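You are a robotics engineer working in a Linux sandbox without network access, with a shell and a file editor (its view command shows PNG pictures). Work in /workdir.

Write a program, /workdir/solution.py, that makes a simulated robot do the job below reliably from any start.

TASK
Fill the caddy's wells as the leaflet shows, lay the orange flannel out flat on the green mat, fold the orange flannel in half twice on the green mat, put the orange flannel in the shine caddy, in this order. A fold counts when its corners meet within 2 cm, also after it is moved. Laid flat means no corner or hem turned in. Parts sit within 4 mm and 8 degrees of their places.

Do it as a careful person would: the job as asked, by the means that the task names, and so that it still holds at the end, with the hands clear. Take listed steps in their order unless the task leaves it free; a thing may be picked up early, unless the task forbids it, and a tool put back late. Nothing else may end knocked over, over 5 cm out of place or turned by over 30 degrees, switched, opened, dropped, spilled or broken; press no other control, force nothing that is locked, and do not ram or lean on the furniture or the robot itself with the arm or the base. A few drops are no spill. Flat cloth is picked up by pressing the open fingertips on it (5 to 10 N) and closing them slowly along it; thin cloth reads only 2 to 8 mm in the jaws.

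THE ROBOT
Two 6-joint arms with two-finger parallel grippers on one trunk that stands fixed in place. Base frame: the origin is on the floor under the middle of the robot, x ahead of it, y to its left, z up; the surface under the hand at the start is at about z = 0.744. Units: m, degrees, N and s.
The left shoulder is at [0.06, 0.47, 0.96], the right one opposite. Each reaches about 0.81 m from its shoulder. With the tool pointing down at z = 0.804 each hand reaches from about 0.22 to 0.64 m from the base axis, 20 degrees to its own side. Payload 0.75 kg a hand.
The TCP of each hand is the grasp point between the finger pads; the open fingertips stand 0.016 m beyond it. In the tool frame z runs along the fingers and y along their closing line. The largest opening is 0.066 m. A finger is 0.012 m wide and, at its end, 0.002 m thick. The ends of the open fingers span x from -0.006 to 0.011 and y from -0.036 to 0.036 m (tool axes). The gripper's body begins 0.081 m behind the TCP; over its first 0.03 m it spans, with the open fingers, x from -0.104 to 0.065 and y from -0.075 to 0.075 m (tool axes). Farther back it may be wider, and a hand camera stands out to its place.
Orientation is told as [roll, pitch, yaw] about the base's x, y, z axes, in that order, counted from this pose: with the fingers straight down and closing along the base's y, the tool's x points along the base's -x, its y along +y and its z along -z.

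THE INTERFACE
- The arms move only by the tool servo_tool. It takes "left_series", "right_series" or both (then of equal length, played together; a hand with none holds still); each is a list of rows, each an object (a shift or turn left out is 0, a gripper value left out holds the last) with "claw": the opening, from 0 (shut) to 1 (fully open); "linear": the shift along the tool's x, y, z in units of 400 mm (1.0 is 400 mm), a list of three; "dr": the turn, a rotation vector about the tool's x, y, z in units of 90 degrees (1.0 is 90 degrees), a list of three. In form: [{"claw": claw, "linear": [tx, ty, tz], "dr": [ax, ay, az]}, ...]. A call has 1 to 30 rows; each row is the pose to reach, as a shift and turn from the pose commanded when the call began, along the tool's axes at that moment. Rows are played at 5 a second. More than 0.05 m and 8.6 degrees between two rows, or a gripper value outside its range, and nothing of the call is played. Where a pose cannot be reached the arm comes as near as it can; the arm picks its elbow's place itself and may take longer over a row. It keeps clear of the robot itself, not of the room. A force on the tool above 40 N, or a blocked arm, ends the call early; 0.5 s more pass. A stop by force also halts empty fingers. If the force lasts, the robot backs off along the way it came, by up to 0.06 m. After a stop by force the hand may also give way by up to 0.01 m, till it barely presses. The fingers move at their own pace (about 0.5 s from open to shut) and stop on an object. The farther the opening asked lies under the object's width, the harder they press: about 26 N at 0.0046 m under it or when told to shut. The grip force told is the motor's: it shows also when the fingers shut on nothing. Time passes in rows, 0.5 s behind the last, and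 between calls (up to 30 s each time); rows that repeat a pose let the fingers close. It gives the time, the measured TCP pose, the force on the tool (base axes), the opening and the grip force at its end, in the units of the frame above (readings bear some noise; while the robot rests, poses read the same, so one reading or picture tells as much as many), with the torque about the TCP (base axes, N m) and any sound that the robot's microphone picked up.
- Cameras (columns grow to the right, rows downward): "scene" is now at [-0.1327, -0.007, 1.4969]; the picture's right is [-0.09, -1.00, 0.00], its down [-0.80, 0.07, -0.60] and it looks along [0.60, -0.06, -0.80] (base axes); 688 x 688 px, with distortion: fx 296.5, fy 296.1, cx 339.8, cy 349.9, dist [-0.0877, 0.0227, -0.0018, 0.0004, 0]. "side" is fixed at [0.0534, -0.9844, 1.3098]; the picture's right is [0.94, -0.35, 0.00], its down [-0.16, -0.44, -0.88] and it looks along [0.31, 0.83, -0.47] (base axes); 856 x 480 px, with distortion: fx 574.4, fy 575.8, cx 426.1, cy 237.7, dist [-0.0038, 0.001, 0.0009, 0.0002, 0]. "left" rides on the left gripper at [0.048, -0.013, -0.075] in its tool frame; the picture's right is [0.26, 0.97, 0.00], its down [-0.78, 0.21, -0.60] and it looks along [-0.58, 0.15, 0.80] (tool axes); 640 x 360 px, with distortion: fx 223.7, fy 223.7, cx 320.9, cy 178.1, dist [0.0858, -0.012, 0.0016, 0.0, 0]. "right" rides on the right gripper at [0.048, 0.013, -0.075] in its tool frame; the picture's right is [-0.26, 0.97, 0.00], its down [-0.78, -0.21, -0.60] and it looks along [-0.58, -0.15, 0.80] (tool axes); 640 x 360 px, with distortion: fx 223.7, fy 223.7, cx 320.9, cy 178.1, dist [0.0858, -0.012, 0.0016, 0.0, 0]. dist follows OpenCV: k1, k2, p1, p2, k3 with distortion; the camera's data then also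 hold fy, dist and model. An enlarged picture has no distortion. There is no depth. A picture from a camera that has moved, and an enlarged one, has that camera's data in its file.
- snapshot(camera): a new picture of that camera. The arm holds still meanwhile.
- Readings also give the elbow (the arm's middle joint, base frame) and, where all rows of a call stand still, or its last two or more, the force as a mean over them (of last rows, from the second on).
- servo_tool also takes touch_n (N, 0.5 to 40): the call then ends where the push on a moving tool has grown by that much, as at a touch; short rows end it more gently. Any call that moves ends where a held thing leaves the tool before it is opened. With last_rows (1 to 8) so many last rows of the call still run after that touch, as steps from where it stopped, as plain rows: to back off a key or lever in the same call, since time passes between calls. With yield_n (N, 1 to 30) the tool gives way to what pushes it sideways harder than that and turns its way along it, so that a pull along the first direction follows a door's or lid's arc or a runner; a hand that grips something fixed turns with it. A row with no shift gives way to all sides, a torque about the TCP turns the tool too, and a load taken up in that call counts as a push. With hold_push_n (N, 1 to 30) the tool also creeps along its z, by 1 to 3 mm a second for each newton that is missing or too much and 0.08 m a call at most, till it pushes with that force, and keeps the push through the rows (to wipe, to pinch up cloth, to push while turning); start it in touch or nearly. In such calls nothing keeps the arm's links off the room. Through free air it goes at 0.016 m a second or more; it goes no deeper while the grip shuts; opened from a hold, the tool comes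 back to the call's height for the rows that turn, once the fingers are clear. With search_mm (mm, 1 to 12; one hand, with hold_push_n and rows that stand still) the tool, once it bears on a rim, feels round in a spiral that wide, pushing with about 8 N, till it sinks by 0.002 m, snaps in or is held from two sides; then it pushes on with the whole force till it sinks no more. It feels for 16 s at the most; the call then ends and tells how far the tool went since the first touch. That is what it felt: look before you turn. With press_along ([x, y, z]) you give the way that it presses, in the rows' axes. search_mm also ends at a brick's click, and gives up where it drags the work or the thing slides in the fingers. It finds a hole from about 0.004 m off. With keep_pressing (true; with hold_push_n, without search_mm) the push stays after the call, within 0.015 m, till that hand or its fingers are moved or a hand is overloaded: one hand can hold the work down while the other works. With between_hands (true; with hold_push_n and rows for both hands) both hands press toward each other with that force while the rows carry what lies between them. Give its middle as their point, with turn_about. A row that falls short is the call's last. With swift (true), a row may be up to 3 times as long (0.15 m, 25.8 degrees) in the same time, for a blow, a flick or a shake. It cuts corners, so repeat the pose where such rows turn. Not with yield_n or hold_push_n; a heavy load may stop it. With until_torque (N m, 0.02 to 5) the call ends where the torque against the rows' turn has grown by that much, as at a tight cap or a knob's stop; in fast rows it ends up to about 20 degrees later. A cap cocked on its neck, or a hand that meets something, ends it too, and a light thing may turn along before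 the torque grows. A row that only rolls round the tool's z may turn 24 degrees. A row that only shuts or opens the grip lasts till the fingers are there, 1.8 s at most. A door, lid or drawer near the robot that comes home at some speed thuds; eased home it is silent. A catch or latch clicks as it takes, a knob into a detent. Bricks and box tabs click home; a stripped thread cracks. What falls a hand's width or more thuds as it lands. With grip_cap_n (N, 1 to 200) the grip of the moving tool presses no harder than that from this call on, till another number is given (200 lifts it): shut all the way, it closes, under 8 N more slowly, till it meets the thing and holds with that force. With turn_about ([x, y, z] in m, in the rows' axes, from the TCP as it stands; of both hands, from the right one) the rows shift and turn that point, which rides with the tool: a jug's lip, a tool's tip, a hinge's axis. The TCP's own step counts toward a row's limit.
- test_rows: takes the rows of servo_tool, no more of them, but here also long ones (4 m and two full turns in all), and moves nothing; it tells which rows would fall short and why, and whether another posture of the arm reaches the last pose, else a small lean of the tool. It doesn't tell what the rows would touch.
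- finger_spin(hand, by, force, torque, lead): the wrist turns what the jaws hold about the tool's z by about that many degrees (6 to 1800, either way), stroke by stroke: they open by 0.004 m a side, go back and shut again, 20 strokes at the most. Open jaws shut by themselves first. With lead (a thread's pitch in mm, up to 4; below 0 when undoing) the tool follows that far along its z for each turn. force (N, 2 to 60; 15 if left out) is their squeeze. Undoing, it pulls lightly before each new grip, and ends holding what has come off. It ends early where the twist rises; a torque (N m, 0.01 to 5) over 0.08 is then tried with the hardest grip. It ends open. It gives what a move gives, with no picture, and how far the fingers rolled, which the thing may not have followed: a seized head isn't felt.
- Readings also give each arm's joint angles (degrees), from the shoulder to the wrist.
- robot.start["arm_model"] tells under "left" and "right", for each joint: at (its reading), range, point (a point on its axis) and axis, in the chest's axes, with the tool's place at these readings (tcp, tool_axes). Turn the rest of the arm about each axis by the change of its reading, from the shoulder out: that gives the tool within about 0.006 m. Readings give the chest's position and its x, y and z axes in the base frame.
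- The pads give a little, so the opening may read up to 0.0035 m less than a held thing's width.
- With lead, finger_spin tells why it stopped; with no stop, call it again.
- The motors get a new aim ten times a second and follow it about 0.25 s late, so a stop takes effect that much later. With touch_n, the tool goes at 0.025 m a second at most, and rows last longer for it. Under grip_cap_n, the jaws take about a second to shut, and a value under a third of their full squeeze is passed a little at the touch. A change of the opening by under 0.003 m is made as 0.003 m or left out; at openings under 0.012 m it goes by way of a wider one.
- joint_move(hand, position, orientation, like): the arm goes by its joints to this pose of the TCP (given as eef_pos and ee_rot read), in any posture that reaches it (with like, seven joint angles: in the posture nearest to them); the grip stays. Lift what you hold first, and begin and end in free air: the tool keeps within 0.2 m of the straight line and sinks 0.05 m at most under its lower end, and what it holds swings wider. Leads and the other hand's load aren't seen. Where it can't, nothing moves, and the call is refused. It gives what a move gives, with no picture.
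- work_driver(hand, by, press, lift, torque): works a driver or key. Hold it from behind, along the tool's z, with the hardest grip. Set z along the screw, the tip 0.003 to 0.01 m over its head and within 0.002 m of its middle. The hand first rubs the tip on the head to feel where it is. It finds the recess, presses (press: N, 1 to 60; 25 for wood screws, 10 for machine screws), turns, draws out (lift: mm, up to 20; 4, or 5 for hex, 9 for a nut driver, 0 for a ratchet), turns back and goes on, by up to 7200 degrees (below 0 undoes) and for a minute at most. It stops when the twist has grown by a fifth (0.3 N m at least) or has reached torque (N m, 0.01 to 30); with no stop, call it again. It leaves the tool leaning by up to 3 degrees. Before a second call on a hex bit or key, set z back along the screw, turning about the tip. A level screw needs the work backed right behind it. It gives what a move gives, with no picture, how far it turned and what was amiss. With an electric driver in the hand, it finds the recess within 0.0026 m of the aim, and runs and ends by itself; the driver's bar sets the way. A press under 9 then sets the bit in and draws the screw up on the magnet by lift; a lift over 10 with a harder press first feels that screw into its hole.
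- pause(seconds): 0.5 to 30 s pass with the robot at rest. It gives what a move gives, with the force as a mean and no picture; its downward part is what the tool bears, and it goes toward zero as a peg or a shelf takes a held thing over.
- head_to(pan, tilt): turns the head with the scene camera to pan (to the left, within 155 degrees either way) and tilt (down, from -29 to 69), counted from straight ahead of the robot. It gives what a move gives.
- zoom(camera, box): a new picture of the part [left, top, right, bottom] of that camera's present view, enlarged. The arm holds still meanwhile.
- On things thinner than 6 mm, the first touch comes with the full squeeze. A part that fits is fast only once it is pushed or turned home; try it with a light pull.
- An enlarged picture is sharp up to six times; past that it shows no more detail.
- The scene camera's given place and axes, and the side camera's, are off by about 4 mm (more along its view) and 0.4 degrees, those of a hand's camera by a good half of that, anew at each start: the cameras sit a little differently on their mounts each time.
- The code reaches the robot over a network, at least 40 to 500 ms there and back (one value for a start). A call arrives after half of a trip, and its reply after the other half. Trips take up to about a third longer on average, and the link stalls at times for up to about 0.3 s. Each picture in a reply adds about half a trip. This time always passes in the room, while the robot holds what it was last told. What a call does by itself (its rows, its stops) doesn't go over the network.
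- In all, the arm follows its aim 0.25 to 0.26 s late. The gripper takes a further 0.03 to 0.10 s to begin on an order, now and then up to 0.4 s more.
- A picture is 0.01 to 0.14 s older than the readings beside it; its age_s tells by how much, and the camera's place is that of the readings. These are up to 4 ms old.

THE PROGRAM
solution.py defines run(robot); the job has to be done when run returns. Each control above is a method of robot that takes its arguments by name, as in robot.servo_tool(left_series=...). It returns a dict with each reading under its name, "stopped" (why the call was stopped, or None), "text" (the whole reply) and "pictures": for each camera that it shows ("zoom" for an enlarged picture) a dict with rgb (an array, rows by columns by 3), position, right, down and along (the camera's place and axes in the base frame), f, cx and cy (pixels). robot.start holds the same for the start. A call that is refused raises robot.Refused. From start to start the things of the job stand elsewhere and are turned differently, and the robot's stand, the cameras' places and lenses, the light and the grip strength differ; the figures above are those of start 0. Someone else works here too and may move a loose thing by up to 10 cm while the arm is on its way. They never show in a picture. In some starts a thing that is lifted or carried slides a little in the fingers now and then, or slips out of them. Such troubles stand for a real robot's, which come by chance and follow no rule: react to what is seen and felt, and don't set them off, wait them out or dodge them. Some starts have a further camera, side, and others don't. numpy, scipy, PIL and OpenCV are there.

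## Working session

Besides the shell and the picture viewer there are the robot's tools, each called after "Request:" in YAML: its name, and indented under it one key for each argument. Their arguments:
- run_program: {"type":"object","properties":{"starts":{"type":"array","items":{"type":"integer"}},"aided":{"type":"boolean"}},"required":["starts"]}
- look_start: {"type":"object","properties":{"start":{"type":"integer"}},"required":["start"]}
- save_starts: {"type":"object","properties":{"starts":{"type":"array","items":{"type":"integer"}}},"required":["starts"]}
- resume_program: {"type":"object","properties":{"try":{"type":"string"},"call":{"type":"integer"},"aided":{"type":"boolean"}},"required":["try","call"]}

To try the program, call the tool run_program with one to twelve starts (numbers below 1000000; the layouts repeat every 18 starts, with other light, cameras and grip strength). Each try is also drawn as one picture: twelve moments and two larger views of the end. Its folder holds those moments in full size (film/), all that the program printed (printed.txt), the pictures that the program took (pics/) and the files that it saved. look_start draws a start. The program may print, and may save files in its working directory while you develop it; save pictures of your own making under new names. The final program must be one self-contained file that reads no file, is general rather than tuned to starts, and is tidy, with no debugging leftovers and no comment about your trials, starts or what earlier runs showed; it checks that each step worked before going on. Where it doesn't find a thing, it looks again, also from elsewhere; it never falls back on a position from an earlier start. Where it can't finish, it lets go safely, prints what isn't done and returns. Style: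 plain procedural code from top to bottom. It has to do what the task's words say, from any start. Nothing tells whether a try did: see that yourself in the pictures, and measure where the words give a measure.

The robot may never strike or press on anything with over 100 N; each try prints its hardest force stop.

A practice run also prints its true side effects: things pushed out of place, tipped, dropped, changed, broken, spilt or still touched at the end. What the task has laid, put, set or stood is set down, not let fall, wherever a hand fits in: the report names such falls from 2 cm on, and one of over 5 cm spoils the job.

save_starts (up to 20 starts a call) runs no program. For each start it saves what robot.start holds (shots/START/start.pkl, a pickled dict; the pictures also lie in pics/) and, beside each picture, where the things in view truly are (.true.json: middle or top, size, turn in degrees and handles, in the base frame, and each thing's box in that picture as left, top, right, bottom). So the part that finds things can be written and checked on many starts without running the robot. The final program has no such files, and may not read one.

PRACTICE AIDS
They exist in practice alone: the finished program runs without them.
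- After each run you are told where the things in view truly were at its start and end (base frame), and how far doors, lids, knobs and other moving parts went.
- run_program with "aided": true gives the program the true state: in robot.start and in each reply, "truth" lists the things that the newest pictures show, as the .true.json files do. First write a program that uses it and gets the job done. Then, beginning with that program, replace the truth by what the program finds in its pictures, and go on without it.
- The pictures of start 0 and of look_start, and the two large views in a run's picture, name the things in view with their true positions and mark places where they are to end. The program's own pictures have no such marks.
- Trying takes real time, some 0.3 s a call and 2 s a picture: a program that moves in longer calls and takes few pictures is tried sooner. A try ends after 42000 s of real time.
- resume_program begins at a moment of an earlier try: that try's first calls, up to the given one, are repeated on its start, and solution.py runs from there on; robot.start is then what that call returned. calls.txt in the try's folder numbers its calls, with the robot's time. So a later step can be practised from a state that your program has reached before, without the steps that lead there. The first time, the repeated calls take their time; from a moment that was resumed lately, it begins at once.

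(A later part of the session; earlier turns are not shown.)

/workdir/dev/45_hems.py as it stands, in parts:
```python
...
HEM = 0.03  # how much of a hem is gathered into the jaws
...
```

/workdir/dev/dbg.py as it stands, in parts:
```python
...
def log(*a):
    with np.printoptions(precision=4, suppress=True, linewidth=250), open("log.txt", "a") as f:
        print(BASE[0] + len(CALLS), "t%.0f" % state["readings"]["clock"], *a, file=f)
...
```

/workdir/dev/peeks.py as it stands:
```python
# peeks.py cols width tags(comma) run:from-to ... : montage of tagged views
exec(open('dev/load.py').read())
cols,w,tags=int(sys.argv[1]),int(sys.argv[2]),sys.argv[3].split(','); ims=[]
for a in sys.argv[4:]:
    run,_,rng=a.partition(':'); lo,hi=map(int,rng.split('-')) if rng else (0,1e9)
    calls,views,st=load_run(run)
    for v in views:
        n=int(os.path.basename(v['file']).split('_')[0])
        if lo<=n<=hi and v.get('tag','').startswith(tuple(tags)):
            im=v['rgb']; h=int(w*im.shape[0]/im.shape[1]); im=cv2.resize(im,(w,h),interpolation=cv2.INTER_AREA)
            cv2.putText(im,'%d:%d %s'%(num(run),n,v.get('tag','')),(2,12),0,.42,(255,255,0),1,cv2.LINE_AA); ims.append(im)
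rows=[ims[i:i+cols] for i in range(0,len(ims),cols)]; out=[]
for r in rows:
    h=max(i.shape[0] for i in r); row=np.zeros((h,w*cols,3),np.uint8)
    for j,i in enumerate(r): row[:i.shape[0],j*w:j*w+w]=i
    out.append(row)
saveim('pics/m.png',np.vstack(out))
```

Request:
run_program:
  starts: [1,5,12,14,16,19,20,22,24,26,28,31]
  aided: true

```text
start 1: the program ran to its end; ended at 482 s after 334 calls; force stops 0; side effects: none; picture: runs/075_start1/film.png
truly, at the start (base frame, m): wax tin middle [0.344, 0.299, 0.753], turned -88.0 degrees; dauber middle [0.312, 0.089, 0.779], turned -42.0 degrees; cream jar middle [0.4, 0.086, 0.764], turned -93.0 degrees; edge dye bottle middle [0.374, 0.156, 0.777], turned -101.0 degrees; orange flannel middle [0.636, 0.19, 0.753], its own corners [[0.668, 0.173, 0.741], [0.637, 0.086, 0.741], [0.622, 0.079, 0.749], [0.544, 0.26, 0.741]], 37% lying open; green mat top [0.495, -0.135, 0.744], turned -90.0 degrees; caddy top [0.525, -0.46, 0.746], turned -90.0 degrees; shine caddy middle [0.485, -0.46, 0.756], turned -90.0 degrees; leaflet middle [0.767, -0.334, 0.873], turned -96.0 degrees
truly, at the end (base frame, m): wax tin middle [0.383, -0.377, 0.759], turned -161.0 degrees; dauber middle [0.382, -0.442, 0.785], turned -170.0 degrees; cream jar middle [0.381, -0.498, 0.77], turned 125.0 degrees; edge dye bottle middle [0.382, -0.555, 0.783], turned 126.0 degrees; orange flannel middle [0.392, -0.108, 0.747], its own corners [[0.336, 0.024, 0.757], [0.326, -0.239, 0.75], [0.332, -0.246, 0.745], [0.34, 0.029, 0.745]], 49% lying open; green mat top [0.495, -0.135, 0.744], turned -90.0 degrees; caddy top [0.525, -0.46, 0.746], turned -90.0 degrees; dark heel lift middle [0.394, 0.623, 0.761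], turned 0.0 degrees; rubber top piece middle [0.394, 0.535, 0.762], turned 0.0 degrees; steel shank middle [0.43, 0.473, 0.76], turned 0.0 degrees; dark heel lift middle [0.494, 0.623, 0.761], turned 0.0 degrees; leather sole middle [0.495, 0.723, 0.768], turned 0.0 degrees; cork filler middle [0.497, 0.536, 0.76], turned 0.0 degrees; parts board middle [0.495, 0.615, 0.756], turned -90.0 degrees; shine caddy middle [0.485, -0.46, 0.756], turned -90.0 degrees; heel dowel middle [0.523, 0.475, 0.769], turned 0.0 degrees
Traceback (most recent call last):
  File "solution.py", line 2301, in run
    f(robot)
    ~^^^^^^^
  File "solution.py", line 2362, in run
    fold_and_put_away(undone)
    ~~~~~~~~~~~~~~~~~^^^^^^^^
  File "solution.py", line 2248, in fold_and_put_away
    raise Trouble("the folds did not hold")
<run_path>.Trouble: the folds did not hold

start 5: the program ran to its end; ended at 595 s after 417 calls; force stops 0; side effects: none; picture: runs/075_start5/film.png
truly, at the start (base frame, m): wax tin middle [0.352, 0.513, 0.753], turned 90.0 degrees; dauber middle [0.337, 0.302, 0.779], turned -141.0 degrees; cream jar middle [0.345, 0.402, 0.764], turned -33.0 degrees; edge dye bottle middle [0.435, 0.313, 0.777], turned 137.0 degrees; orange flannel middle [0.593, 0.403, 0.756], its own corners [[0.616, 0.38, 0.741], [0.583, 0.298, 0.741], [0.624, 0.305, 0.742], [0.514, 0.458, 0.741]], 32% lying open; green mat top [0.445, 0.065, 0.744], turned -90.0 degrees; caddy top [0.475, -0.26, 0.746], turned -90.0 degrees; shine caddy middle [0.435, -0.26, 0.756], turned -90.0 degrees; steel shank middle [0.38, 0.673, 0.76], turned 0.0 degrees; heel dowel middle [0.473, 0.675, 0.769], turned 0.0 degrees; heel dowel middle [0.518, 0.675, 0.769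], turned 0.0 degrees
truly, at the end (base frame, m): wax tin middle [0.333, -0.178, 0.759], turned 7.0 degrees; dauber middle [0.331, -0.24, 0.785], turned -163.0 degrees; cream jar middle [0.33, -0.298, 0.77], turned -80.0 degrees; edge dye bottle middle [0.331, -0.356, 0.783], turned 120.0 degrees; orange flannel middle [0.36, 0.091, 0.747], its own corners [[0.302, 0.221, 0.751], [0.291, -0.024, 0.767], [0.284, -0.041, 0.745], [0.302, 0.222, 0.745]], 50% lying open; green mat top [0.445, 0.065, 0.744], turned -90.0 degrees; caddy top [0.475, -0.26, 0.746], turned -90.0 degrees; steel shank middle [0.38, 0.673, 0.76], turned 0.0 degrees; rubber top piece middle [0.344, 0.735, 0.762], turned 0.0 degrees; heel dowel middle [0.473, 0.675, 0.769], turned 0.0 degrees; cork filler middle [0.447, 0.736, 0.76], turned 0.0 degrees; dark heel lift middle [0.344, 0.823, 0.761], turned 0.0 degrees; toe half middle [0.478, -0.698, 0.761], turned 0.0 degrees; heel dowel middle [0.518, 0.675, 0.769], turned 0.0 degrees; toe half middle [0.477, -0.782, 0.761], turned 0.0 degrees; dark heel lift middle [0.444, 0.823, 0.761], turned 0.0 degrees
Traceback (most recent call last):
  File "solution.py", line 2301, in run
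    f(robot)
    ~^^^^^^^
  File "solution.py", line 2362, in run
    fold_and_put_away(undone)
    ~~~~~~~~~~~~~~~~~^^^^^^^^
  File "solution.py", line 2248, in fold_and_put_away
    raise Trouble("the folds did not hold")
<run_path>.Trouble: the folds did not hold

start 12: the program ran to its end; ended at 639 s after 369 calls; force stops 0; side effects: none; picture: runs/075_start12/film.png
truly, at the start (base frame, m): wax tin middle [0.24, 0.217, 0.753], turned 143.0 degrees; dauber middle [0.265, 0.424, 0.779], turned 169.0 degrees; cream jar middle [0.317, 0.267, 0.764], turned -90.0 degrees; edge dye bottle middle [0.333, 0.174, 0.777], turned -100.0 degrees; orange flannel middle [0.496, 0.279, 0.756], its own corners [[0.525, 0.268, 0.741], [0.498, 0.177, 0.741], [0.547, 0.194, 0.744], [0.43, 0.31, 0.741]], 29% lying open; green mat top [0.395, -0.085, 0.744], turned -90.0 degrees; caddy top [0.425, -0.41, 0.746], turned -90.0 degrees; steel shank middle [0.33, 0.523, 0.76], turned 0.0 degrees; heel dowel middle [0.423, 0.525, 0.769], turned 0.0 degrees; heel dowel middle [0.468, 0.525, 0.769], turned 0.0 degrees; cork filler middle [0.397, 0.586, 0.76], turned 0.0 degrees; rubber top piece middle [0.294, 0.585, 0.762], turned 0.0 degrees
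truly, at the end (base frame, m): wax tin middle [0.281, -0.324, 0.759], turned 15.0 degrees; dauber middle [0.281, -0.388, 0.785], turned 130.0 degrees; cream jar middle [0.278, -0.444, 0.77], turned 101.0 degrees; edge dye bottle middle [0.279, -0.501, 0.783], turned 118.0 degrees; orange flannel middle [0.387, -0.061, 0.746], its own corners [[0.508, -0.199, 0.761], [0.512, 0.073, 0.76], [0.258, 0.078, 0.745], [0.253, -0.186, 0.761]], 97% lying open; green mat top [0.395, -0.085, 0.744], turned -90.0 degrees; caddy top [0.423, -0.408, 0.746], turned -90.0 degrees; rubber top piece middle [0.294, 0.585, 0.762], turned 0.0 degrees; dark heel lift middle [0.294, 0.673, 0.761], turned 0.0 degrees; dark heel lift middle [0.394, 0.673, 0.761], turned 0.0 degrees; cork filler middle [0.397, 0.586, 0.76], turned 0.0 degrees; steel shank middle [0.33, 0.523, 0.76], turned 0.0 degrees; parts board middle [0.395, 0.665, 0.756], turned -90.0 degrees; heel dowel middle [0.423, 0.525, 0.769], turned 0.0 degrees; leather sole middle [0.395, 0.773, 0.768], turned 0.0 degrees; heel dowel middle [0.468, 0.525, 0.769], turned 0.0 degrees
last):
  File "solution.py", line 2301, in run
    f(robot)
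    ~^^^^^^^
  File "solution.py", line 2362, in run
    fold_and_put_away(undone)
    ~~~~~~~~~~~~~~~~~^^^^^^^^
  File "solution.py", line 2239, in fold_and_put_away
    flannel = lay_flat()
  File "solution.py", line 2044, in lay_flat
    raise Trouble("the flannel would not lie flat")
<run_path>.Trouble: the flannel would not lie flat

start 14: the program ran to its end; ended at 575 s after 345 calls; force stops 0; side effects: none; picture: runs/075_start14/film.png
truly, at the start (base frame, m): wax tin middle [0.238, 0.553, 0.753], turned 164.0 degrees; dauber middle [0.225, 0.315, 0.779], turned -136.0 degrees; cream jar middle [0.325, 0.525, 0.764], turned -42.0 degrees; edge dye bottle middle [0.285, 0.388, 0.777], turned -92.0 degrees; orange flannel middle [0.476, 0.44, 0.755], its own corners [[0.515, 0.427, 0.741], [0.477, 0.344, 0.741], [0.482, 0.336, 0.743], [0.403, 0.479, 0.742]], 37% lying open; green mat top [0.345, 0.065, 0.744], turned -90.0 degrees; caddy top [0.375, -0.26, 0.746], turned -90.0 degrees; shine caddy middle [0.335, -0.26, 0.756], turned -90.0 degrees; leaflet middle [0.627, -0.01, 0.873], turned -94.0 degrees; heel dowel middle [0.372, 0.675, 0.769], turned 0.0 degrees; heel dowel middle [0.417, 0.675, 0.769], turned 0.0 degrees; steel shank middle [0.28, 0.673, 0.76], turned 0.0 degrees; cork filler middle [0.347, 0.736, 0.76], turned 0.0 degrees
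truly, at the end (base frame, m): wax tin middle [0.231, -0.182, 0.759], turned -15.0 degrees; dauber middle [0.233, -0.244, 0.785], turned 50.0 degrees; cream jar middle [0.232, -0.303, 0.77], turned 158.0 degrees; edge dye bottle middle [0.233, -0.362, 0.783], turned -61.0 degrees; orange flannel middle [0.512, 0.089, 0.758], its own corners [[0.448, 0.107, 0.759], [0.545, 0.235, 0.748], [0.492, 0.006, 0.745], [0.482, -0.057, 0.745]], 32% lying open; green mat top [0.345, 0.065, 0.744], turned -90.0 degrees; caddy top [0.376, -0.264, 0.746], turned -89.0 degrees; steel shank middle [0.28, 0.673, 0.76], turned 0.0 degrees; heel dowel middle [0.372, 0.675, 0.769], turned 0.0 degrees; rubber top piece middle [0.244, 0.735, 0.762], turned 0.0 degrees; toe half middle [0.378, -0.698, 0.761], turned 0.0 degrees; heel dowel middle [0.417, 0.675, 0.769], turned 0.0 degrees; cork filler middle [0.347, 0.736, 0.76], turned 0.0 degrees; toe half middle [0.378, -0.782, 0.761], turned 0.0 degrees; toe plate middle [0.441, 0.735, 0.761], turned 0.0 degrees; dark heel lift middle [0.244, 0.823, 0.761], turned 0.0 degrees
last):
  File "solution.py", line 2301, in run
    f(robot)
    ~^^^^^^^
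  File "solution.py", line 2362, in run
    fold_and_put_away(undone)
    ~~~~~~~~~~~~~~~~~^^^^^^^^
  File "solution.py", line 2239, in fold_and_put_away
    flannel = lay_flat()
  File "solution.py", line 2044, in lay_flat
    raise Trouble("the flannel would not lie flat")
<run_path>.Trouble: the flannel would not lie flat

start 16: the program ran to its end; ended at 733 s after 458 calls; force stops 0; side effects: none; picture: runs/075_start16/film.png
truly, at the start (base frame, m): wax tin middle [0.326, 0.432, 0.753], turned -46.0 degrees; dauber middle [0.463, 0.463, 0.779], turned -102.0 degrees; cream jar middle [0.451, 0.294, 0.764], turned 157.0 degrees; edge dye bottle middle [0.341, 0.328, 0.777], turned 33.0 degrees; orange flannel middle [0.623, 0.375, 0.757], its own corners [[0.663, 0.368, 0.741], [0.658, 0.281, 0.741], [0.696, 0.303, 0.743], [0.518, 0.397, 0.741]], 30% lying open; green mat top [0.495, 0.015, 0.744], turned -90.0 degrees; caddy top [0.525, -0.31, 0.746], turned -90.0 degrees; steel shank middle [0.43, 0.623, 0.76], turned 0.0 degrees; shine caddy middle [0.485, -0.31, 0.756], turned -90.0 degrees
truly, at the end (base frame, m): wax tin middle [0.38, -0.227, 0.759], turned -133.0 degrees; dauber middle [0.38, -0.291, 0.785], turned -145.0 degrees; cream jar middle [0.379, -0.348, 0.77], turned 79.0 degrees; edge dye bottle middle [0.38, -0.406, 0.783], turned 25.0 degrees; orange flannel middle [0.538, -0.307, 0.756], its own corners [[0.606, -0.358, 0.753], [0.609, -0.361, 0.75], [0.609, -0.373, 0.747], [0.586, -0.37, 0.767]], 22% lying open; green mat top [0.495, 0.015, 0.744], turned -90.0 degrees; caddy top [0.524, -0.31, 0.746], turned -90.0 degrees; rubber top piece middle [0.394, 0.685, 0.762], turned 0.0 degrees;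 steel shank middle [0.43, 0.623, 0.76], turned 0.0 degrees; dark heel lift middle [0.394, 0.773, 0.761], turned 0.0 degrees; cork filler middle [0.497, 0.686, 0.76], turned 0.0 degrees; heel dowel middle [0.523, 0.625, 0.769], turned 0.0 degrees; dark heel lift middle [0.494, 0.773, 0.761], turned 0.0 degrees; toe half middle [0.528, -0.748, 0.761], turned 0.0 degrees; parts board middle [0.495, 0.765, 0.756], turned -90.0 degrees; heel dowel middle [0.568, 0.625, 0.769], turned 0.0 degrees

start 19: the program ran to its end; ended at 702 s after 430 calls; force stops 0; side effects: none; picture: runs/075_start19/film.png
truly, at the start (base frame, m): wax tin middle [0.344, 0.299, 0.753], turned -88.0 degrees; dauber middle [0.312, 0.089, 0.779], turned -42.0 degrees; cream jar middle [0.4, 0.086, 0.764], turned -93.0 degrees; edge dye bottle middle [0.374, 0.156, 0.777], turned -101.0 degrees; orange flannel middle [0.636, 0.19, 0.753], its own corners [[0.668, 0.173, 0.741], [0.637, 0.086, 0.741], [0.622, 0.079, 0.749], [0.544, 0.26, 0.741]], 37% lying open; green mat top [0.495, -0.135, 0.744], turned -90.0 degrees; caddy top [0.525, -0.46, 0.746], turned -90.0 degrees; steel shank middle [0.43, 0.473, 0.76], turned 0.0 degrees
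truly, at the end (base frame, m): wax tin middle [0.381, -0.376, 0.759], turned -147.0 degrees; dauber middle [0.381, -0.439, 0.785], turned -164.0 degrees; cream jar middle [0.379, -0.494, 0.77], turned 124.0 degrees; edge dye bottle middle [0.378, -0.553, 0.783], turned 125.0 degrees; orange flannel middle [0.381, -0.105, 0.749], its own corners [[0.312, 0.027, 0.745], [0.331, -0.219, 0.768], [0.321, -0.183, 0.751], [0.325, 0.025, 0.747]], 49% lying open; green mat top [0.495, -0.135, 0.744], turned -90.0 degrees; caddy top [0.523, -0.459, 0.746], turned -90.0 degrees; dark heel lift middle [0.394, 0.623, 0.761], turned 0.0 degrees; rubber top piece middle [0.394, 0.535, 0.762], turned 0.0 degrees; dark heel lift middle [0.494, 0.623, 0.761], turned 0.0 degrees; steel shank middle [0.43, 0.473, 0.76], turned 0.0 degrees; leather sole middle [0.495, 0.723, 0.768], turned 0.0 degrees; parts board middle [0.495, 0.615, 0.756], turned -90.0 degrees; cork filler middle [0.497, 0.536, 0.76], turned 0.0 degrees; shine caddy middle [0.483, -0.459, 0.756], turned -90.0 degrees; heel dowel middle [0.523, 0.475, 0.769], turned 0.0 degrees
Traceback (most recent call last):
  File "solution.py", line 2301, in run
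    f(robot)
    ~^^^^^^^
  File "solution.py", line 2362, in run
    fold_and_put_away(undone)
    ~~~~~~~~~~~~~~~~~^^^^^^^^
  File "solution.py", line 2248, in fold_and_put_away
    raise Trouble("the folds did not hold")
<run_path>.Trouble: the folds did not hold

start 20: the program ran to its end; ended at 532 s after 304 calls; force stops 0; side effects: none; picture: runs/075_start20/film.png
truly, at the start (base frame, m): wax tin middle [0.357, 0.349, 0.753], turned 146.0 degrees; dauber middle [0.269, 0.063, 0.779], turned -17.0 degrees; cream jar middle [0.381, 0.215, 0.764], turned -94.0 degrees; edge dye bottle middle [0.36, 0.147, 0.777], turned 86.0 degrees; orange flannel middle [0.531, 0.164, 0.755], its own corners [[0.561, 0.152, 0.741], [0.532, 0.056, 0.741], [0.546, 0.065, 0.743], [0.446, 0.223, 0.741]], 37% lying open; green mat top [0.445, -0.135, 0.744], turned -90.0 degrees; caddy top [0.475, -0.46, 0.746], turned -90.0 degrees; shine caddy middle [0.435, -0.46, 0.756], turned -90.0 degrees; leaflet middle [0.737, -0.318, 0.873], turned -89.0 degrees; steel shank middle [0.38, 0.473, 0.76], turned 0.0 degrees; heel dowel middle [0.473, 0.475, 0.769], turned 0.0 degrees
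truly, at the end (base frame, m): wax tin middle [0.332, -0.376, 0.759], turned 58.0 degrees; dauber middle [0.33, -0.44, 0.785], turned -137.0 degrees; cream jar middle [0.33, -0.497, 0.77], turned 40.0 degrees; edge dye bottle middle [0.33, -0.554, 0.783], turned -56.0 degrees; orange flannel middle [0.357, -0.106, 0.746], its own corners [[0.296, 0.026, 0.758], [0.308, -0.242, 0.752], [0.294, -0.245, 0.745], [0.291, 0.027, 0.745]], 51% lying open; green mat top [0.445, -0.135, 0.744], turned -90.0 degrees; caddy top [0.474, -0.46, 0.746], turned -90.0 degrees; dark heel lift middle [0.344, 0.623, 0.761], turned 0.0 degrees; rubber top piece middle [0.344, 0.535, 0.762], turned 0.0 degrees; dark heel lift middle [0.444, 0.623, 0.761], turned 0.0 degrees; steel shank middle [0.38, 0.473, 0.76], turned 0.0 degrees; leather sole middle [0.445, 0.723, 0.768], turned 0.0 degrees; cork filler middle [0.447, 0.536, 0.76], turned 0.0 degrees; parts board middle [0.445, 0.615, 0.756], turned -90.0 degrees; shine caddy middle [0.434, -0.46, 0.756], turned -90.0 degrees; heel dowel middle [0.473, 0.475, 0.769], turned 0.0 degrees
Traceback (most recent call last):
  File "solution.py", line 2301, in run
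    f(robot)
    ~^^^^^^^
  File "solution.py", line 2362, in run
    fold_and_put_away(undone)
    ~~~~~~~~~~~~~~~~~^^^^^^^^
  File "solution.py", line 2248, in fold_and_put_away
    raise Trouble("the folds did not hold")
<run_path>.Trouble: the folds did not hold

start 22: the program ran to its end; ended at 539 s after 371 calls; force stops 0; side effects: none; picture: runs/075_start22/film.png
truly, at the start (base frame, m): wax tin middle [0.343, 0.172, 0.753], turned 34.0 degrees; dauber middle [0.35, 0.304, 0.779], turned 171.0 degrees; cream jar middle [0.47, 0.357, 0.764], turned -118.0 degrees; edge dye bottle middle [0.453, 0.156, 0.777], turned -59.0 degrees; orange flannel middle [0.635, 0.193, 0.757], its own corners [[0.657, 0.172, 0.741], [0.649, 0.104, 0.758], [0.65, 0.091, 0.761], [0.579, 0.271, 0.741]], 29% lying open; green mat top [0.495, -0.135, 0.744], turned -90.0 degrees; caddy top [0.525, -0.46, 0.746], turned -90.0 degrees; steel shank middle [0.43, 0.473, 0.76], turned 0.0 degrees; heel dowel middle [0.522, 0.475, 0.769], turned 0.0 degrees; heel dowel middle [0.567, 0.475, 0.769], turned 0.0 degrees; rubber top piece middle [0.394, 0.535, 0.762], turned 0.0 degrees; cork filler middle [0.497, 0.536, 0.76], turned 0.0 degrees
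truly, at the end (base frame, m): wax tin middle [0.381, -0.378, 0.759], turned -14.0 degrees; dauber middle [0.381, -0.44, 0.785], turned 30.0 degrees; cream jar middle [0.382, -0.497, 0.77], turned 68.0 degrees; edge dye bottle middle [0.381, -0.555, 0.783], turned 156.0 degrees; orange flannel middle [0.483, -0.034, 0.752], its own corners [[0.45, -0.115, 0.751], [0.335, -0.046, 0.745], [0.444, 0.124, 0.755], [0.609, -0.022, 0.748]], 64% lying open; green mat top [0.495, -0.135, 0.744], turned -90.0 degrees; caddy top [0.525, -0.46, 0.746], turned -90.0 degrees; dark heel lift middle [0.394, 0.623, 0.761], turned 0.0 degrees; rubber top piece middle [0.394, 0.535, 0.762], turned 0.0 degrees; steel shank middle [0.43, 0.473, 0.76], turned 0.0 degrees; dark heel lift middle [0.494, 0.623, 0.761], turned 0.0 degrees; cork filler middle [0.497, 0.536, 0.76], turned 0.0 degrees; leather sole middle [0.495, 0.723, 0.768], turned 0.0 degrees; parts board middle [0.495, 0.615, 0.756], turned -90.0 degrees; shine caddy middle [0.485, -0.46, 0.756], turned -90.0 degrees; heel dowel middle [0.522, 0.475, 0.769], turned 0.0 degrees
last):
  File "solution.py", line 2301, in run
    f(robot)
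    ~^^^^^^^
  File "solution.py", line 2362, in run
    fold_and_put_away(undone)
    ~~~~~~~~~~~~~~~~~^^^^^^^^
  File "solution.py", line 2239, in fold_and_put_away
    flannel = lay_flat()
  File "solution.py", line 2044, in lay_flat
    raise Trouble("the flannel would not lie flat")
<run_path>.Trouble: the flannel would not lie flat

start 24: the program ran to its end; ended at 525 s after 309 calls; force stops 0; side effects: none; picture: runs/075_start24/film.png
truly, at the start (base frame, m): wax tin middle [0.394, 0.424, 0.753], turned 115.0 degrees; dauber middle [0.274, 0.415, 0.779], turned 19.0 degrees; cream jar middle [0.302, 0.221, 0.764], turned 175.0 degrees; edge dye bottle middle [0.315, 0.492, 0.777], turned -34.0 degrees; orange flannel middle [0.558, 0.342, 0.756], its own corners [[0.584, 0.334, 0.741], [0.557, 0.244, 0.741], [0.604, 0.265, 0.744], [0.483, 0.371, 0.741]], 31% lying open; green mat top [0.445, -0.035, 0.744], turned -90.0 degrees; caddy top [0.475, -0.36, 0.746], turned -90.0 degrees; heel dowel middle [0.473, 0.575, 0.769], turned 0.0 degrees; steel shank middle [0.38, 0.573, 0.76], turned 0.0 degrees; heel dowel middle [0.518, 0.575, 0.769], turned 0.0 degrees; cork filler middle [0.447, 0.636, 0.76], turned 0.0 degrees; rubber top piece middle [0.344, 0.635, 0.762], turned 0.0 degrees; toe plate middle [0.541, 0.635, 0.761], turned 0.0 degrees; dark heel lift middle [0.444, 0.723, 0.761], turned 0.0 degrees; dark heel lift middle [0.344, 0.723, 0.761], turned 0.0 degrees; parts board middle [0.445, 0.715, 0.756], turned -90.0 degrees
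truly, at the end (base frame, m): wax tin middle [0.331, -0.276, 0.759], turned 37.0 degrees; dauber middle [0.329, -0.341, 0.785], turned -52.0 degrees; cream jar middle [0.329, -0.398, 0.77], turned 24.0 degrees; edge dye bottle middle [0.329, -0.456, 0.783], turned 133.0 degrees; orange flannel middle [0.379, -0.05, 0.748], its own corners [[0.328, 0.088, 0.745], [0.328, 0.08, 0.762], [0.302, -0.173, 0.758], [0.309, -0.172, 0.745]], 48% lying open; green mat top [0.445, -0.035, 0.744], turned -90.0 degrees; caddy top [0.473, -0.36, 0.746], turned -90.0 degrees; rubber top piece middle [0.344, 0.635, 0.762], turned 0.0 degrees; steel shank middle [0.38, 0.573, 0.76], turned 0.0 degrees; dark heel lift middle [0.344, 0.723, 0.761], turned 0.0 degrees; cork filler middle [0.447, 0.636, 0.76], turned 0.0 degrees; heel dowel middle [0.473, 0.575, 0.769], turned 0.0 degrees; dark heel lift middle [0.444, 0.723, 0.761], turned 0.0 degrees; parts board middle [0.445, 0.715, 0.756], turned -90.0 degrees; heel dowel middle [0.518, 0.575, 0.769], turned 0.0 degrees; leather sole middle [0.445, 0.823, 0.768], turned 0.0 degrees
Traceback (most recent call last):
  File "solution.py", line 2301, in run
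    f(robot)
    ~^^^^^^^
  File "solution.py", line 2362, in run
    fold_and_put_away(undone)
    ~~~~~~~~~~~~~~~~~^^^^^^^^
  File "solution.py", line 2248, in fold_and_put_away
    raise Trouble("the folds did not hold")
<run_path>.Trouble: the folds did not hold

start 26: the program ran to its end; ended at 574 s after 364 calls; force stops 0; side effects: none; picture: runs/075_start26/film.png
truly, at the start (base frame, m): wax tin middle [0.316, 0.468, 0.753], turned -174.0 degrees; dauber middle [0.309, 0.185, 0.779], turned -164.0 degrees; cream jar middle [0.394, 0.195, 0.764], turned 44.0 degrees; edge dye bottle middle [0.406, 0.272, 0.777], turned 138.0 degrees; orange flannel middle [0.556, 0.331, 0.755], its own corners [[0.589, 0.317, 0.741], [0.557, 0.23, 0.743], [0.543, 0.22, 0.741], [0.475, 0.381, 0.741]], 39% lying open; green mat top [0.445, -0.035, 0.744], turned -90.0 degrees; caddy top [0.475, -0.36, 0.746], turned -90.0 degrees
truly, at the end (base frame, m): wax tin middle [0.328, -0.279, 0.759], turned 101.0 degrees; dauber middle [0.327, -0.343, 0.785], turned -174.0 degrees; cream jar middle [0.327, -0.399, 0.77], turned -92.0 degrees; edge dye bottle middle [0.327, -0.457, 0.783], turned -26.0 degrees; orange flannel middle [0.345, 0.043, 0.758], its own corners [[0.334, -0.075, 0.753], [0.315, -0.06, 0.745], [0.379, 0.045, 0.745], [0.386, 0.114, 0.749]], 27% lying open; green mat top [0.445, -0.035, 0.744], turned -90.0 degrees; caddy top [0.471, -0.362, 0.746], turned -90.0 degrees; rubber top piece middle [0.344, 0.635, 0.762], turned 0.0 degrees; steel shank middle [0.38, 0.573, 0.76], turned 0.0 degrees; dark heel lift middle [0.344, 0.723, 0.761], turned 0.0 degrees; cork filler middle [0.447, 0.636, 0.76], turned 0.0 degrees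; heel dowel middle [0.472, 0.575, 0.769], turned 0.0 degrees; dark heel lift middle [0.444, 0.723, 0.761], turned 0.0 degrees; parts board middle [0.445, 0.715, 0.756], turned -90.0 degrees; heel dowel middle [0.517, 0.575, 0.769], turned 0.0 degrees; leather sole middle [0.445, 0.823, 0.768], turned 0.0 degrees
last):
  File "solution.py", line 2301, in run
    f(robot)
    ~^^^^^^^
  File "solution.py", line 2362, in run
    fold_and_put_away(undone)
    ~~~~~~~~~~~~~~~~~^^^^^^^^
  File "solution.py", line 2239, in fold_and_put_away
    flannel = lay_flat()
  File "solution.py", line 2044, in lay_flat
    raise Trouble("the flannel would not lie flat")
<run_path>.Trouble: the flannel would not lie flat

start 28: the program ran to its end; ended at 573 s after 374 calls; force stops 0; side effects: none; picture: runs/075_start28/film.png
truly, at the start (base frame, m): wax tin middle [0.362, 0.267, 0.753], turned 124.0 degrees; dauber middle [0.502, 0.32, 0.779], turned -89.0 degrees; cream jar middle [0.381, 0.115, 0.764], turned -20.0 degrees; edge dye bottle middle [0.475, 0.092, 0.777], turned 46.0 degrees; orange flannel middle [0.651, 0.185, 0.758], its own corners [[0.677, 0.177, 0.741], [0.64, 0.088, 0.741], [0.698, 0.104, 0.75], [0.555, 0.264, 0.742]], 30% lying open; green mat top [0.495, -0.135, 0.744], turned -90.0 degrees; caddy top [0.525, -0.46, 0.746], turned -90.0 degrees; steel shank middle [0.43, 0.473, 0.76], turned 0.0 degrees
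truly, at the end (base frame, m): wax tin middle [0.38, -0.378, 0.759], turned 56.0 degrees; dauber middle [0.38, -0.44, 0.785], turned 119.0 degrees; cream jar middle [0.381, -0.496, 0.77], turned -163.0 degrees; edge dye bottle middle [0.38, -0.555, 0.783], turned -93.0 degrees; orange flannel middle [0.496, 0.013, 0.745], its own corners [[0.608, 0.163, 0.755], [0.355, 0.129, 0.741], [0.378, -0.142, 0.745], [0.63, -0.095, 0.762]], 97% lying open; green mat top [0.495, -0.135, 0.744], turned -90.0 degrees; caddy top [0.524, -0.46, 0.746], turned -90.0 degrees; dark heel lift middle [0.394, 0.623, 0.761], turned 0.0 degrees; rubber top piece middle [0.394, 0.535, 0.762], turned 0.0 degrees; steel shank middle [0.43, 0.473, 0.76], turned 0.0 degrees; dark heel lift middle [0.494, 0.623, 0.761], turned 0.0 degrees; cork filler middle [0.497, 0.536, 0.76], turned 0.0 degrees; leather sole middle [0.495, 0.723, 0.768], turned 0.0 degrees; parts board middle [0.495, 0.615, 0.756], turned -90.0 degrees; shine caddy middle [0.484, -0.46, 0.756], turned -90.0 degrees; heel dowel middle [0.523, 0.475, 0.769], turned 0.0 degrees
last):
  File "solution.py", line 2301, in run
    f(robot)
    ~^^^^^^^
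  File "solution.py", line 2362, in run
    fold_and_put_away(undone)
    ~~~~~~~~~~~~~~~~~^^^^^^^^
  File "solution.py", line 2239, in fold_and_put_away
    flannel = lay_flat()
  File "solution.py", line 2044, in lay_flat
    raise Trouble("the flannel would not lie flat")
<run_path>.Trouble: the flannel would not lie flat

start 31: the program ran to its end; ended at 632 s after 405 calls; force stops 0; side effects: none; picture: runs/075_start31/film.png
truly, at the start (base frame, m): wax tin middle [0.392, 0.175, 0.753], turned -165.0 degrees; dauber middle [0.297, 0.221, 0.779], turned -165.0 degrees; cream jar middle [0.405, 0.387, 0.764], turned 174.0 degrees; edge dye bottle middle [0.305, 0.151, 0.777], turned 132.0 degrees; orange flannel middle [0.583, 0.25, 0.759], its own corners [[0.606, 0.224, 0.741], [0.567, 0.163, 0.763], [0.607, 0.157, 0.741], [0.512, 0.289, 0.741]], 28% lying open; green mat top [0.445, -0.085, 0.744], turned -90.0 degrees; caddy top [0.475, -0.41, 0.746], turned -90.0 degrees; heel dowel middle [0.472, 0.525, 0.769], turned 0.0 degrees; heel dowel middle [0.517, 0.525, 0.769], turned 0.0 degrees; steel shank middle [0.38, 0.523, 0.76], turned 0.0 degrees; cork filler middle [0.447, 0.586, 0.76], turned 0.0 degrees; rubber top piece middle [0.344, 0.585, 0.762], turned 0.0 degrees; toe plate middle [0.541, 0.585, 0.761], turned 0.0 degrees; shine caddy middle [0.435, -0.41, 0.756], turned -90.0 degrees
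truly, at the end (base frame, m): wax tin middle [0.33, -0.327, 0.759], turned 131.0 degrees; dauber middle [0.33, -0.391, 0.785], turned -160.0 degrees; cream jar middle [0.33, -0.448, 0.77], turned 2.0 degrees; edge dye bottle middle [0.33, -0.505, 0.783], turned -12.0 degrees; orange flannel middle [0.398, -0.052, 0.747], its own corners [[0.531, 0.087, 0.753], [0.271, 0.074, 0.75], [0.272, -0.173, 0.763], [0.518, -0.176, 0.763]], 92% lying open; green mat top [0.445, -0.085, 0.744], turned -90.0 degrees; caddy top [0.474, -0.41, 0.746], turned -90.0 degrees; rubber top piece middle [0.344, 0.585, 0.762], turned 0.0 degrees; dark heel lift middle [0.344, 0.673, 0.761], turned 0.0 degrees; steel shank middle [0.38, 0.523, 0.76], turned 0.0 degrees; cork filler middle [0.447, 0.586, 0.76], turned 0.0 degrees; dark heel lift middle [0.444, 0.673, 0.761], turned 0.0 degrees; parts board middle [0.445, 0.665, 0.756], turned -90.0 degrees; heel dowel middle [0.472, 0.525, 0.769], turned 0.0 degrees; leather sole middle [0.445, 0.773, 0.768], turned 0.0 degrees; heel dowel middle [0.517, 0.525, 0.769], turned 0.0 degrees
last):
  File "solution.py", line 2301, in run
    f(robot)
    ~^^^^^^^
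  File "solution.py", line 2362, in run
    fold_and_put_away(undone)
    ~~~~~~~~~~~~~~~~~^^^^^^^^
  File "solution.py", line 2239, in fold_and_put_away
    flannel = lay_flat()
  File "solution.py", line 2044, in lay_flat
    raise Trouble("the flannel would not lie flat")
<run_path>.Trouble: the flannel would not lie flat
```

```bash
cd /workdir && cat > dev/fl2.sh <<'E'
#!/bin/bash
# fl2.sh run [width] [pattern]: flatten log
sed -E 's/np\.(int64|float64)//g; s/([0-9]\.[0-9]{3})[0-9]+/\1/g; s/([0-9])\.([] ])/\1\2/g; s/  +/ /g; s/\[ /[/g; s/array//g' $1/log.txt | sed -n '/MARK filled/,$p' | grep -E "${3:-VARIANT|SMOOTH|SLIDE|HEM |DRAW|TURN|HANG OUT|CLOTH look|SHORT|STOP|REFUS|FREE|THICK|PAIRS|DOUBLED|TRAY}" | sed -E 's/CLOTH look //; s/ \[\[.*//; s/ t[0-9]+//; s/(TURN [0-9]+ [0-9]+).*span/\1/; s/STOPPED servo_tool stopped in/STOP/' | cut -c1-${2:-110}
E
python3 dev/peeks.py 10 192 "look round,look first,look second,look carried,look tray" runs/075_start{1,5,12,14,16,19,20,22,24,26,28,31}
```

```text
(no output)
```

View /workdir/pics/m.png

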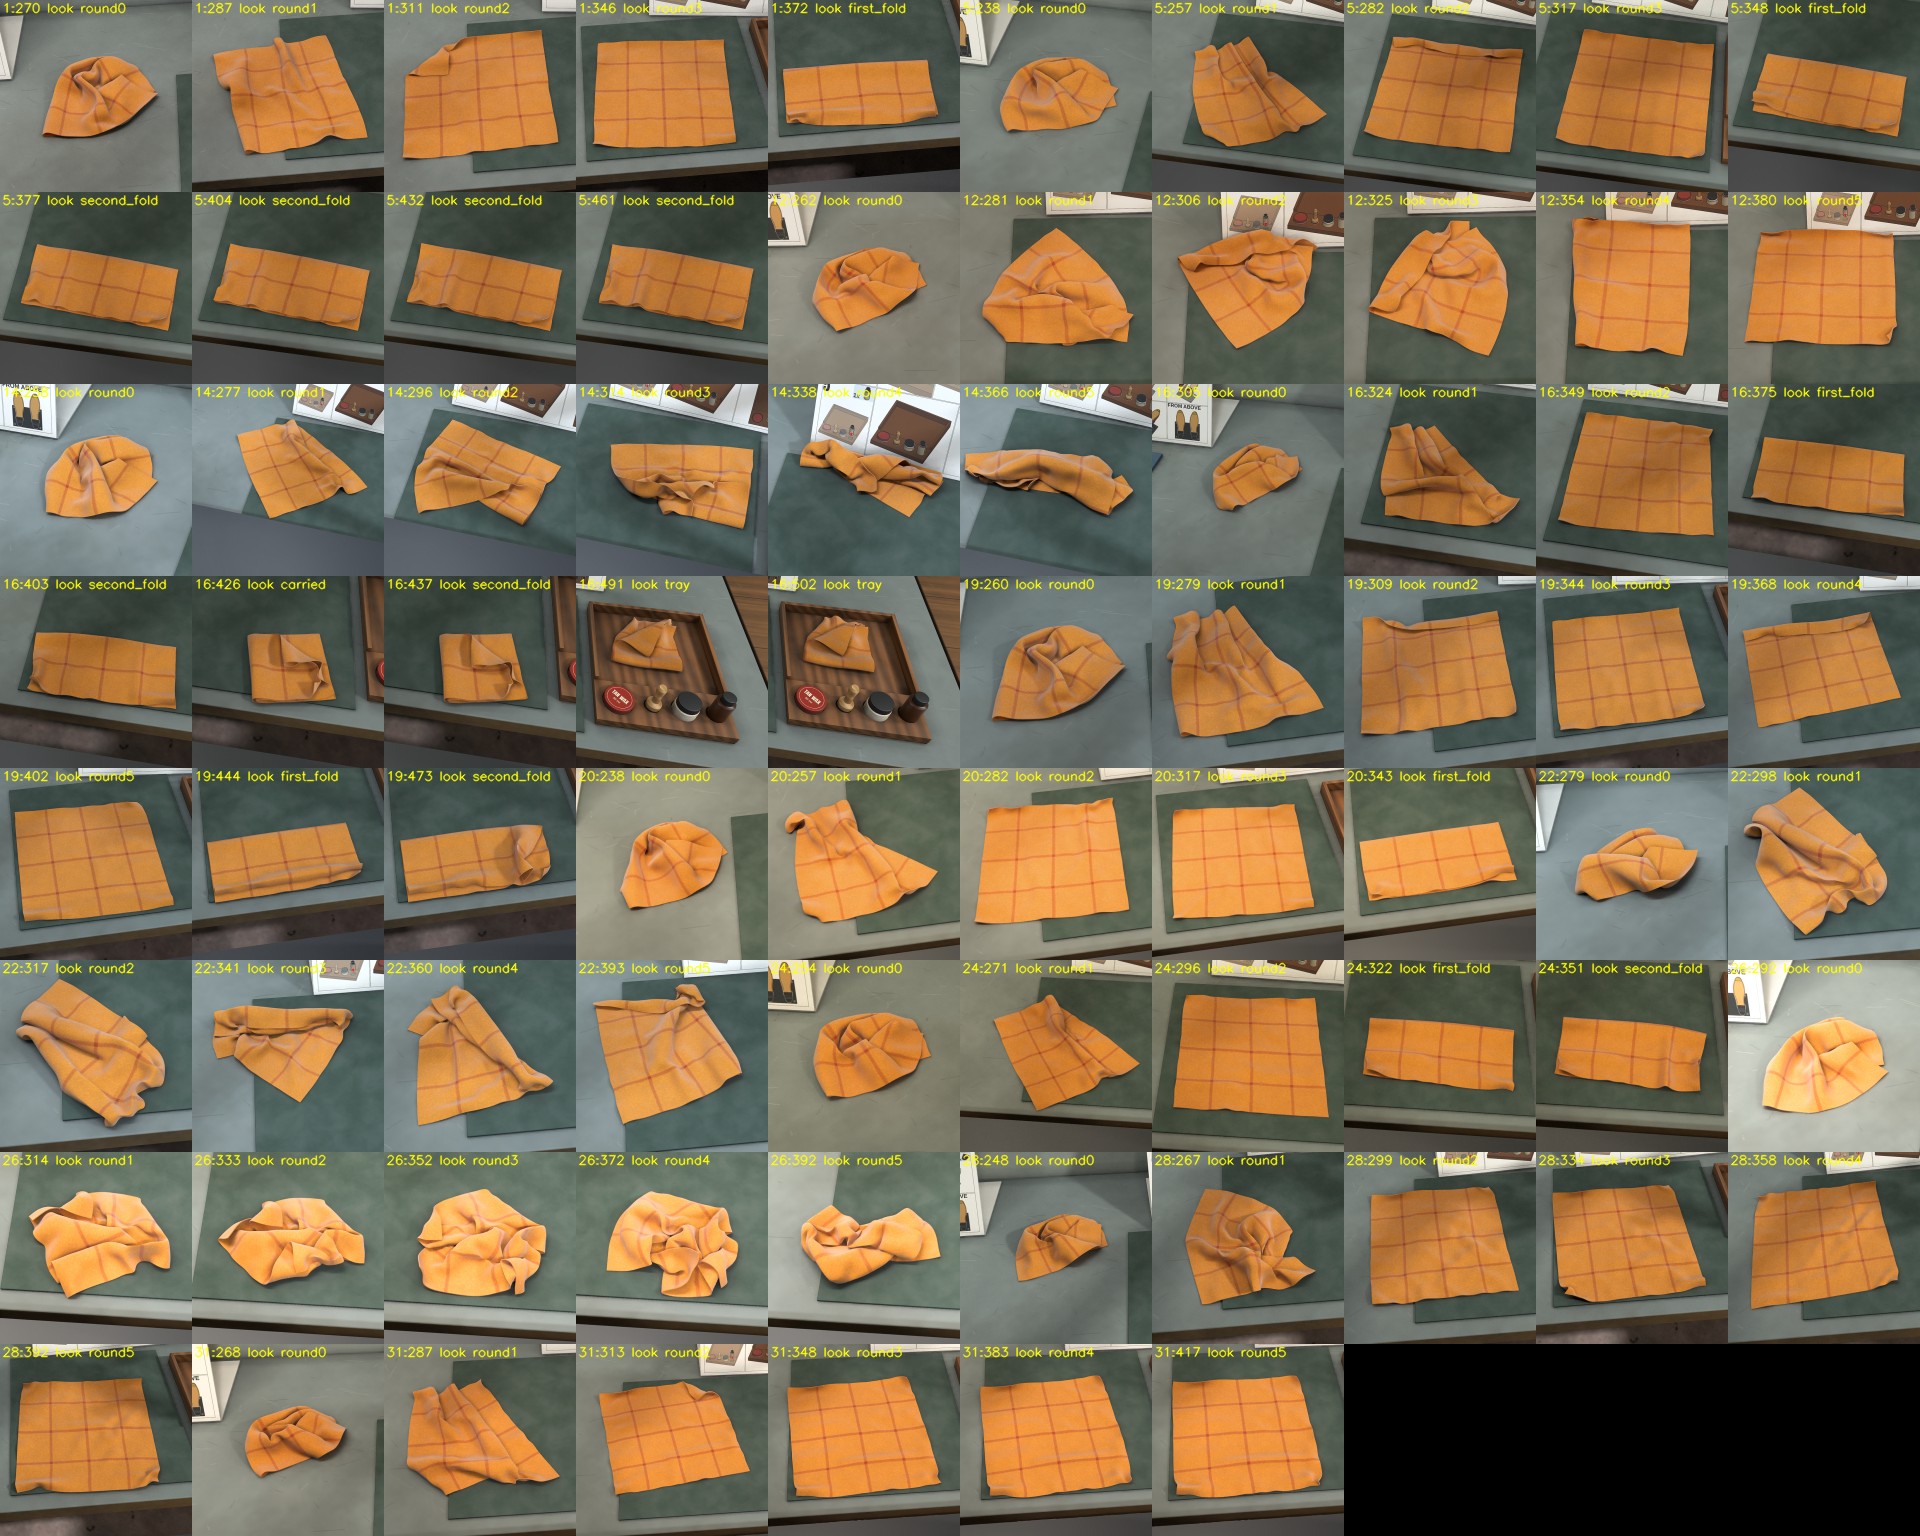

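```bash
cd /workdir; for n in 1 5 16 20 24; do echo "== $n"; dev/fl2.sh runs/075_start$n 120; done
```

```text
== 1
235 VARIANT 28
237 round0 A 0.430 S [184 257 181 130] G [41 34 8 23] N 52 [15 30 28 -10 -16 22 195] 0.37
237 DRAW left [0.571 0.131 0.745 ] -43 [0.375 -0.039 0.774 ]
247 HEM ['0.003']
253 round1 A 0.854 S [241 271 228 260] G [5 7 5 1] N 29 [7 1 14 -6 -6 -9 229] 0.82
253 TURN 46 18 0.164
265 HEM ['0.002', '0.002']
270 FREE [-0.013 0.164 0.003 -0.107] flaw 0.008
276 round2 A 0.991 S [256 259 283 295] G [29 16 0 16] N 6 [6 3 3 1 3 3 272] 0.92
276 SMOOTH 0.236
288 HEM ['0.002', '0.002']
309 round3 A 1.058 S [277 281 274 279] G [6 10 8 1] N 9 [9 8 6 1 2 2 272] 0.98
321 HEM ['0.003', '0.002']
326 FREE [0.006 0.135 0.005 -0.140] flaw 0.004
334 first_fold A 0.526 S [281 132 276 149] G [3 7 17 3] N 14 [8 14 11 -11 -1 1 276] 0.49
334 PAIRS [10 14 263 268 270 275]
334 DOUBLED [0.034 0.036 0.067]
== 5
203 VARIANT 28
205 round0 A 0.421 S [158 198 228 153] G [24 31 35 18] N 62 [11 19 18 19 8 -5 182] 0.32
205 DRAW left [0.536 0.330 0.745 ] -49 [0.329 0.035 0.774 ]
217 HEM ['0.003']
223 round1 A 0.685 S [337 189 184 228] G [52 7 18 10] N 40 [25 32 28 -12 -8 -40 249] 0.65
223 TURN 46 18 0.185
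235 HEM ['0.002', '0.002']
240 FREE [-0.005 0.157 -0.003 -0.113] flaw 0.007
246 round2 A 0.940 S [270 256 275 243] G [4 11 3 1] N 10 [10 4 5 4 2 2 275] 0.89
246 SMOOTH 0.239
258 HEM ['0.002', '0.002']
279 round3 A 1.063 S [276 281 276 278] G [1 8 10 2] N 11 [7 11 5 2 2 2 275] 0.98
288 STOP row 14 (left hand): the held thing left the tool; the commanded pose is now the measured one
293 HEM ['0.002', '0.002']
298 FREE [-0.001 0.140 -0.015 -0.133] flaw 0.003
308 first_fold A 0.532 S [279 139 280 137] G [2 8 1 2] N 8 [8 1 2 5 5 3 280] 0.51
308 PAIRS [20 31 255 259 272 278]
308 DOUBLED [0.069 0.069 0.067]
336 second_fold A 0.526 S [278 140 271 137] G [3 0 1 2] N 7 [2 1 2 7 6 3 273] 0.51
336 PAIRS [5 30 252 253 270 271]
336 DOUBLED [0.071 0.07 0.067]
362 second_fold A 0.523 S [279 139 266 139] G [2 1 1 3] N 7 [2 1 3 7 5 4 272] 0.5
362 PAIRS [4 28 252 254 268 270]
362 DOUBLED [0.07 0.069 0.068]
389 second_fold A 0.518 S [278 141 264 138] G [4 2 1 2] N 6 [1 1 5 6 6 3 267] 0.5
389 PAIRS [3 29 246 249 263 266]
389 DOUBLED [0.069 0.069 0.067]
417 second_fold A 0.516 S [278 140 263 138] G [6 2 1 2] N 6 [2 1 6 4 6 3 267] 0.5
417 PAIRS [6 29 246 247 263 264]
417 DOUBLED [0.068 0.07 0.067]
== 16
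267 VARIANT 28
269 round0 A 0.368 S [174 134 148 239] G [13 4 28 30] N 54 [7 29 28 8 22 30 192] 0.3
269 DRAW left [0.616 0.302 0.745 ] -38 [0.377 -0.013 0.774 ]
281 HEM ['0.003']
287 round1 A 0.522 S [135 261 288 258] G [50 17 61 7] N 35 [5 23 18 -2 0 22 220] 0.5
287 TURN 46 18 0.196
299 HEM ['0.002', '0.002']
304 FREE [-0.011 0.154 0.002 -0.116] flaw 0.008
310 round2 A 1.023 S [266 287 274 264] G [3 10 4 4] N 9 [9 3 6 3 2 4 274] 0.96
322 HEM ['0.002', '0.003']
327 FREE [-0.013 0.130 -0.005 -0.143] flaw 0.006
335 first_fold A 0.544 S [280 146 275 140] G [2 4 4 2] N 6 [4 2 6 1 1 2 276] 0.49
335 PAIRS [7 10 269 271 272 274]
335 DOUBLED [0.065 0.066 0.067]
362 second_fold A 0.525 S [284 146 261 138] G [13 3 3 3] N 5 [5 2 3 1 1 3 267] 0.49
362 PAIRS [8 31 258 262 265 269]
362 DOUBLED [0.066 0.066 0.068]
374 THICK 0.007
384 carried A 0.269 S [137 143 141 135] G [4 4 2 0] N 90 [4 2 1 8 -4 7 142] 0.27
384 PAIRS [4 9 10 44 48 52]
395 second_fold A 0.269 S [138 143 141 135] G [3 4 2 0] N 89 [4 2 1 8 -4 6 142] 0.27
395 PAIRS [4 5 6 40 42 46]
409 THICK 0.004 0.321
423 missed A 0.269 S [139 144 139 134] G [5 2 0 3] N 91 [2 1 2 0 -2 -2 140] 0.26
423 PAIRS [2 6 7 20 21 26]
439 THICK 0.005 0.0
447 TRAY area 0.16 [0.092 0.081 ] (0.138, 0.146)
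447 PAIRS [3 16 17 21 23 31]
458 TRAY area 0.16 [0.078 0.082 ] (0.140, 0.132)
458 PAIRS [5 12 16 27 30 31]
== 20
203 VARIANT 0
205 round0 A 0.419 S [184 247 173 139] G [38 31 10 23] N 69 [11 21 19 18 -5 -43 171] 0.37
205 DRAW left [0.477 0.087 0.745 ] -24 [0.330 -0.04 0.774 ]
217 HEM ['0.002']
223 round1 A 0.604 S [168 334 275 540] G [47 44 21 202] N 46 [20 17 19 -2 -12 -46 239] 0.57
223 TURN 18 18 0.181
235 HEM ['0.002', '0.003']
240 FREE [0.003 0.164 -0.009 -0.108] flaw 0.007
246 round2 A 1.023 S [263 284 275 266] G [4 9 2 1] N 8 [8 2 3 3 2 3 274] 0.96
246 SMOOTH 0.238
258 HEM ['0.002', '0.002']
279 round3 A 1.047 S [277 285 273 271] G [8 4 7 1] N 6 [3 6 6 0 2 2 271] 0.98
291 HEM ['0.003', '0.002']
296 FREE [-0.009 0.133 -0.004 -0.140] flaw 0.005
304 first_fold A 0.521 S [282 138 273 136] G [9 4 0 2] N 31 [3 1 6 1 4 -31 274] 0.51
304 PAIRS [14 16 268 270 271 272]
304 DOUBLED [0.067 0.068 0.032]
== 24
215 VARIANT 0
217 round0 A 0.368 S [158 198 194 136] G [19 31 16 21] N 66 [13 25 25 23 16 -8 176] 0.31
217 DRAW left [0.508 0.270 0.745 ] -47 [0.33 -0.04 0.774]
227 HEM ['0.002']
233 round1 A 0.765 S [176 301 261 252] G [30 6 13 0] N 46 [2 15 17 -3 -2 -46 247] 0.72
233 TURN 18 48 0.198
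245 HEM ['0.002', '0.002']
250 FREE [-0.005 0.113 -0.012 -0.159] flaw 0.005
256 round2 A 1.047 S [270 271 276 282] G [3 1 2 1] N 4 [2 0 4 -2 -2 -2 275] 0.97
268 HEM ['0.003', '0.003']
273 FREE [0.011 0.157 -0.005 -0.114] flaw 0.005
281 first_fold A 0.537 S [282 136 273 146] G [4 2 4 5] N 7 [3 3 6 -4 -5 -7 276] 0.49
281 PAIRS [9 19 265 266 270 272]
281 DOUBLED [0.06 0.06 0.058]
309 second_fold A 0.525 S [282 135 258 151] G [1 2 4 14] N 5 [2 5 5 -4 -3 -4 265] 0.48
309 PAIRS [15 19 253 254 261 263]
309 DOUBLED [0.061 0.061 0.061]
```

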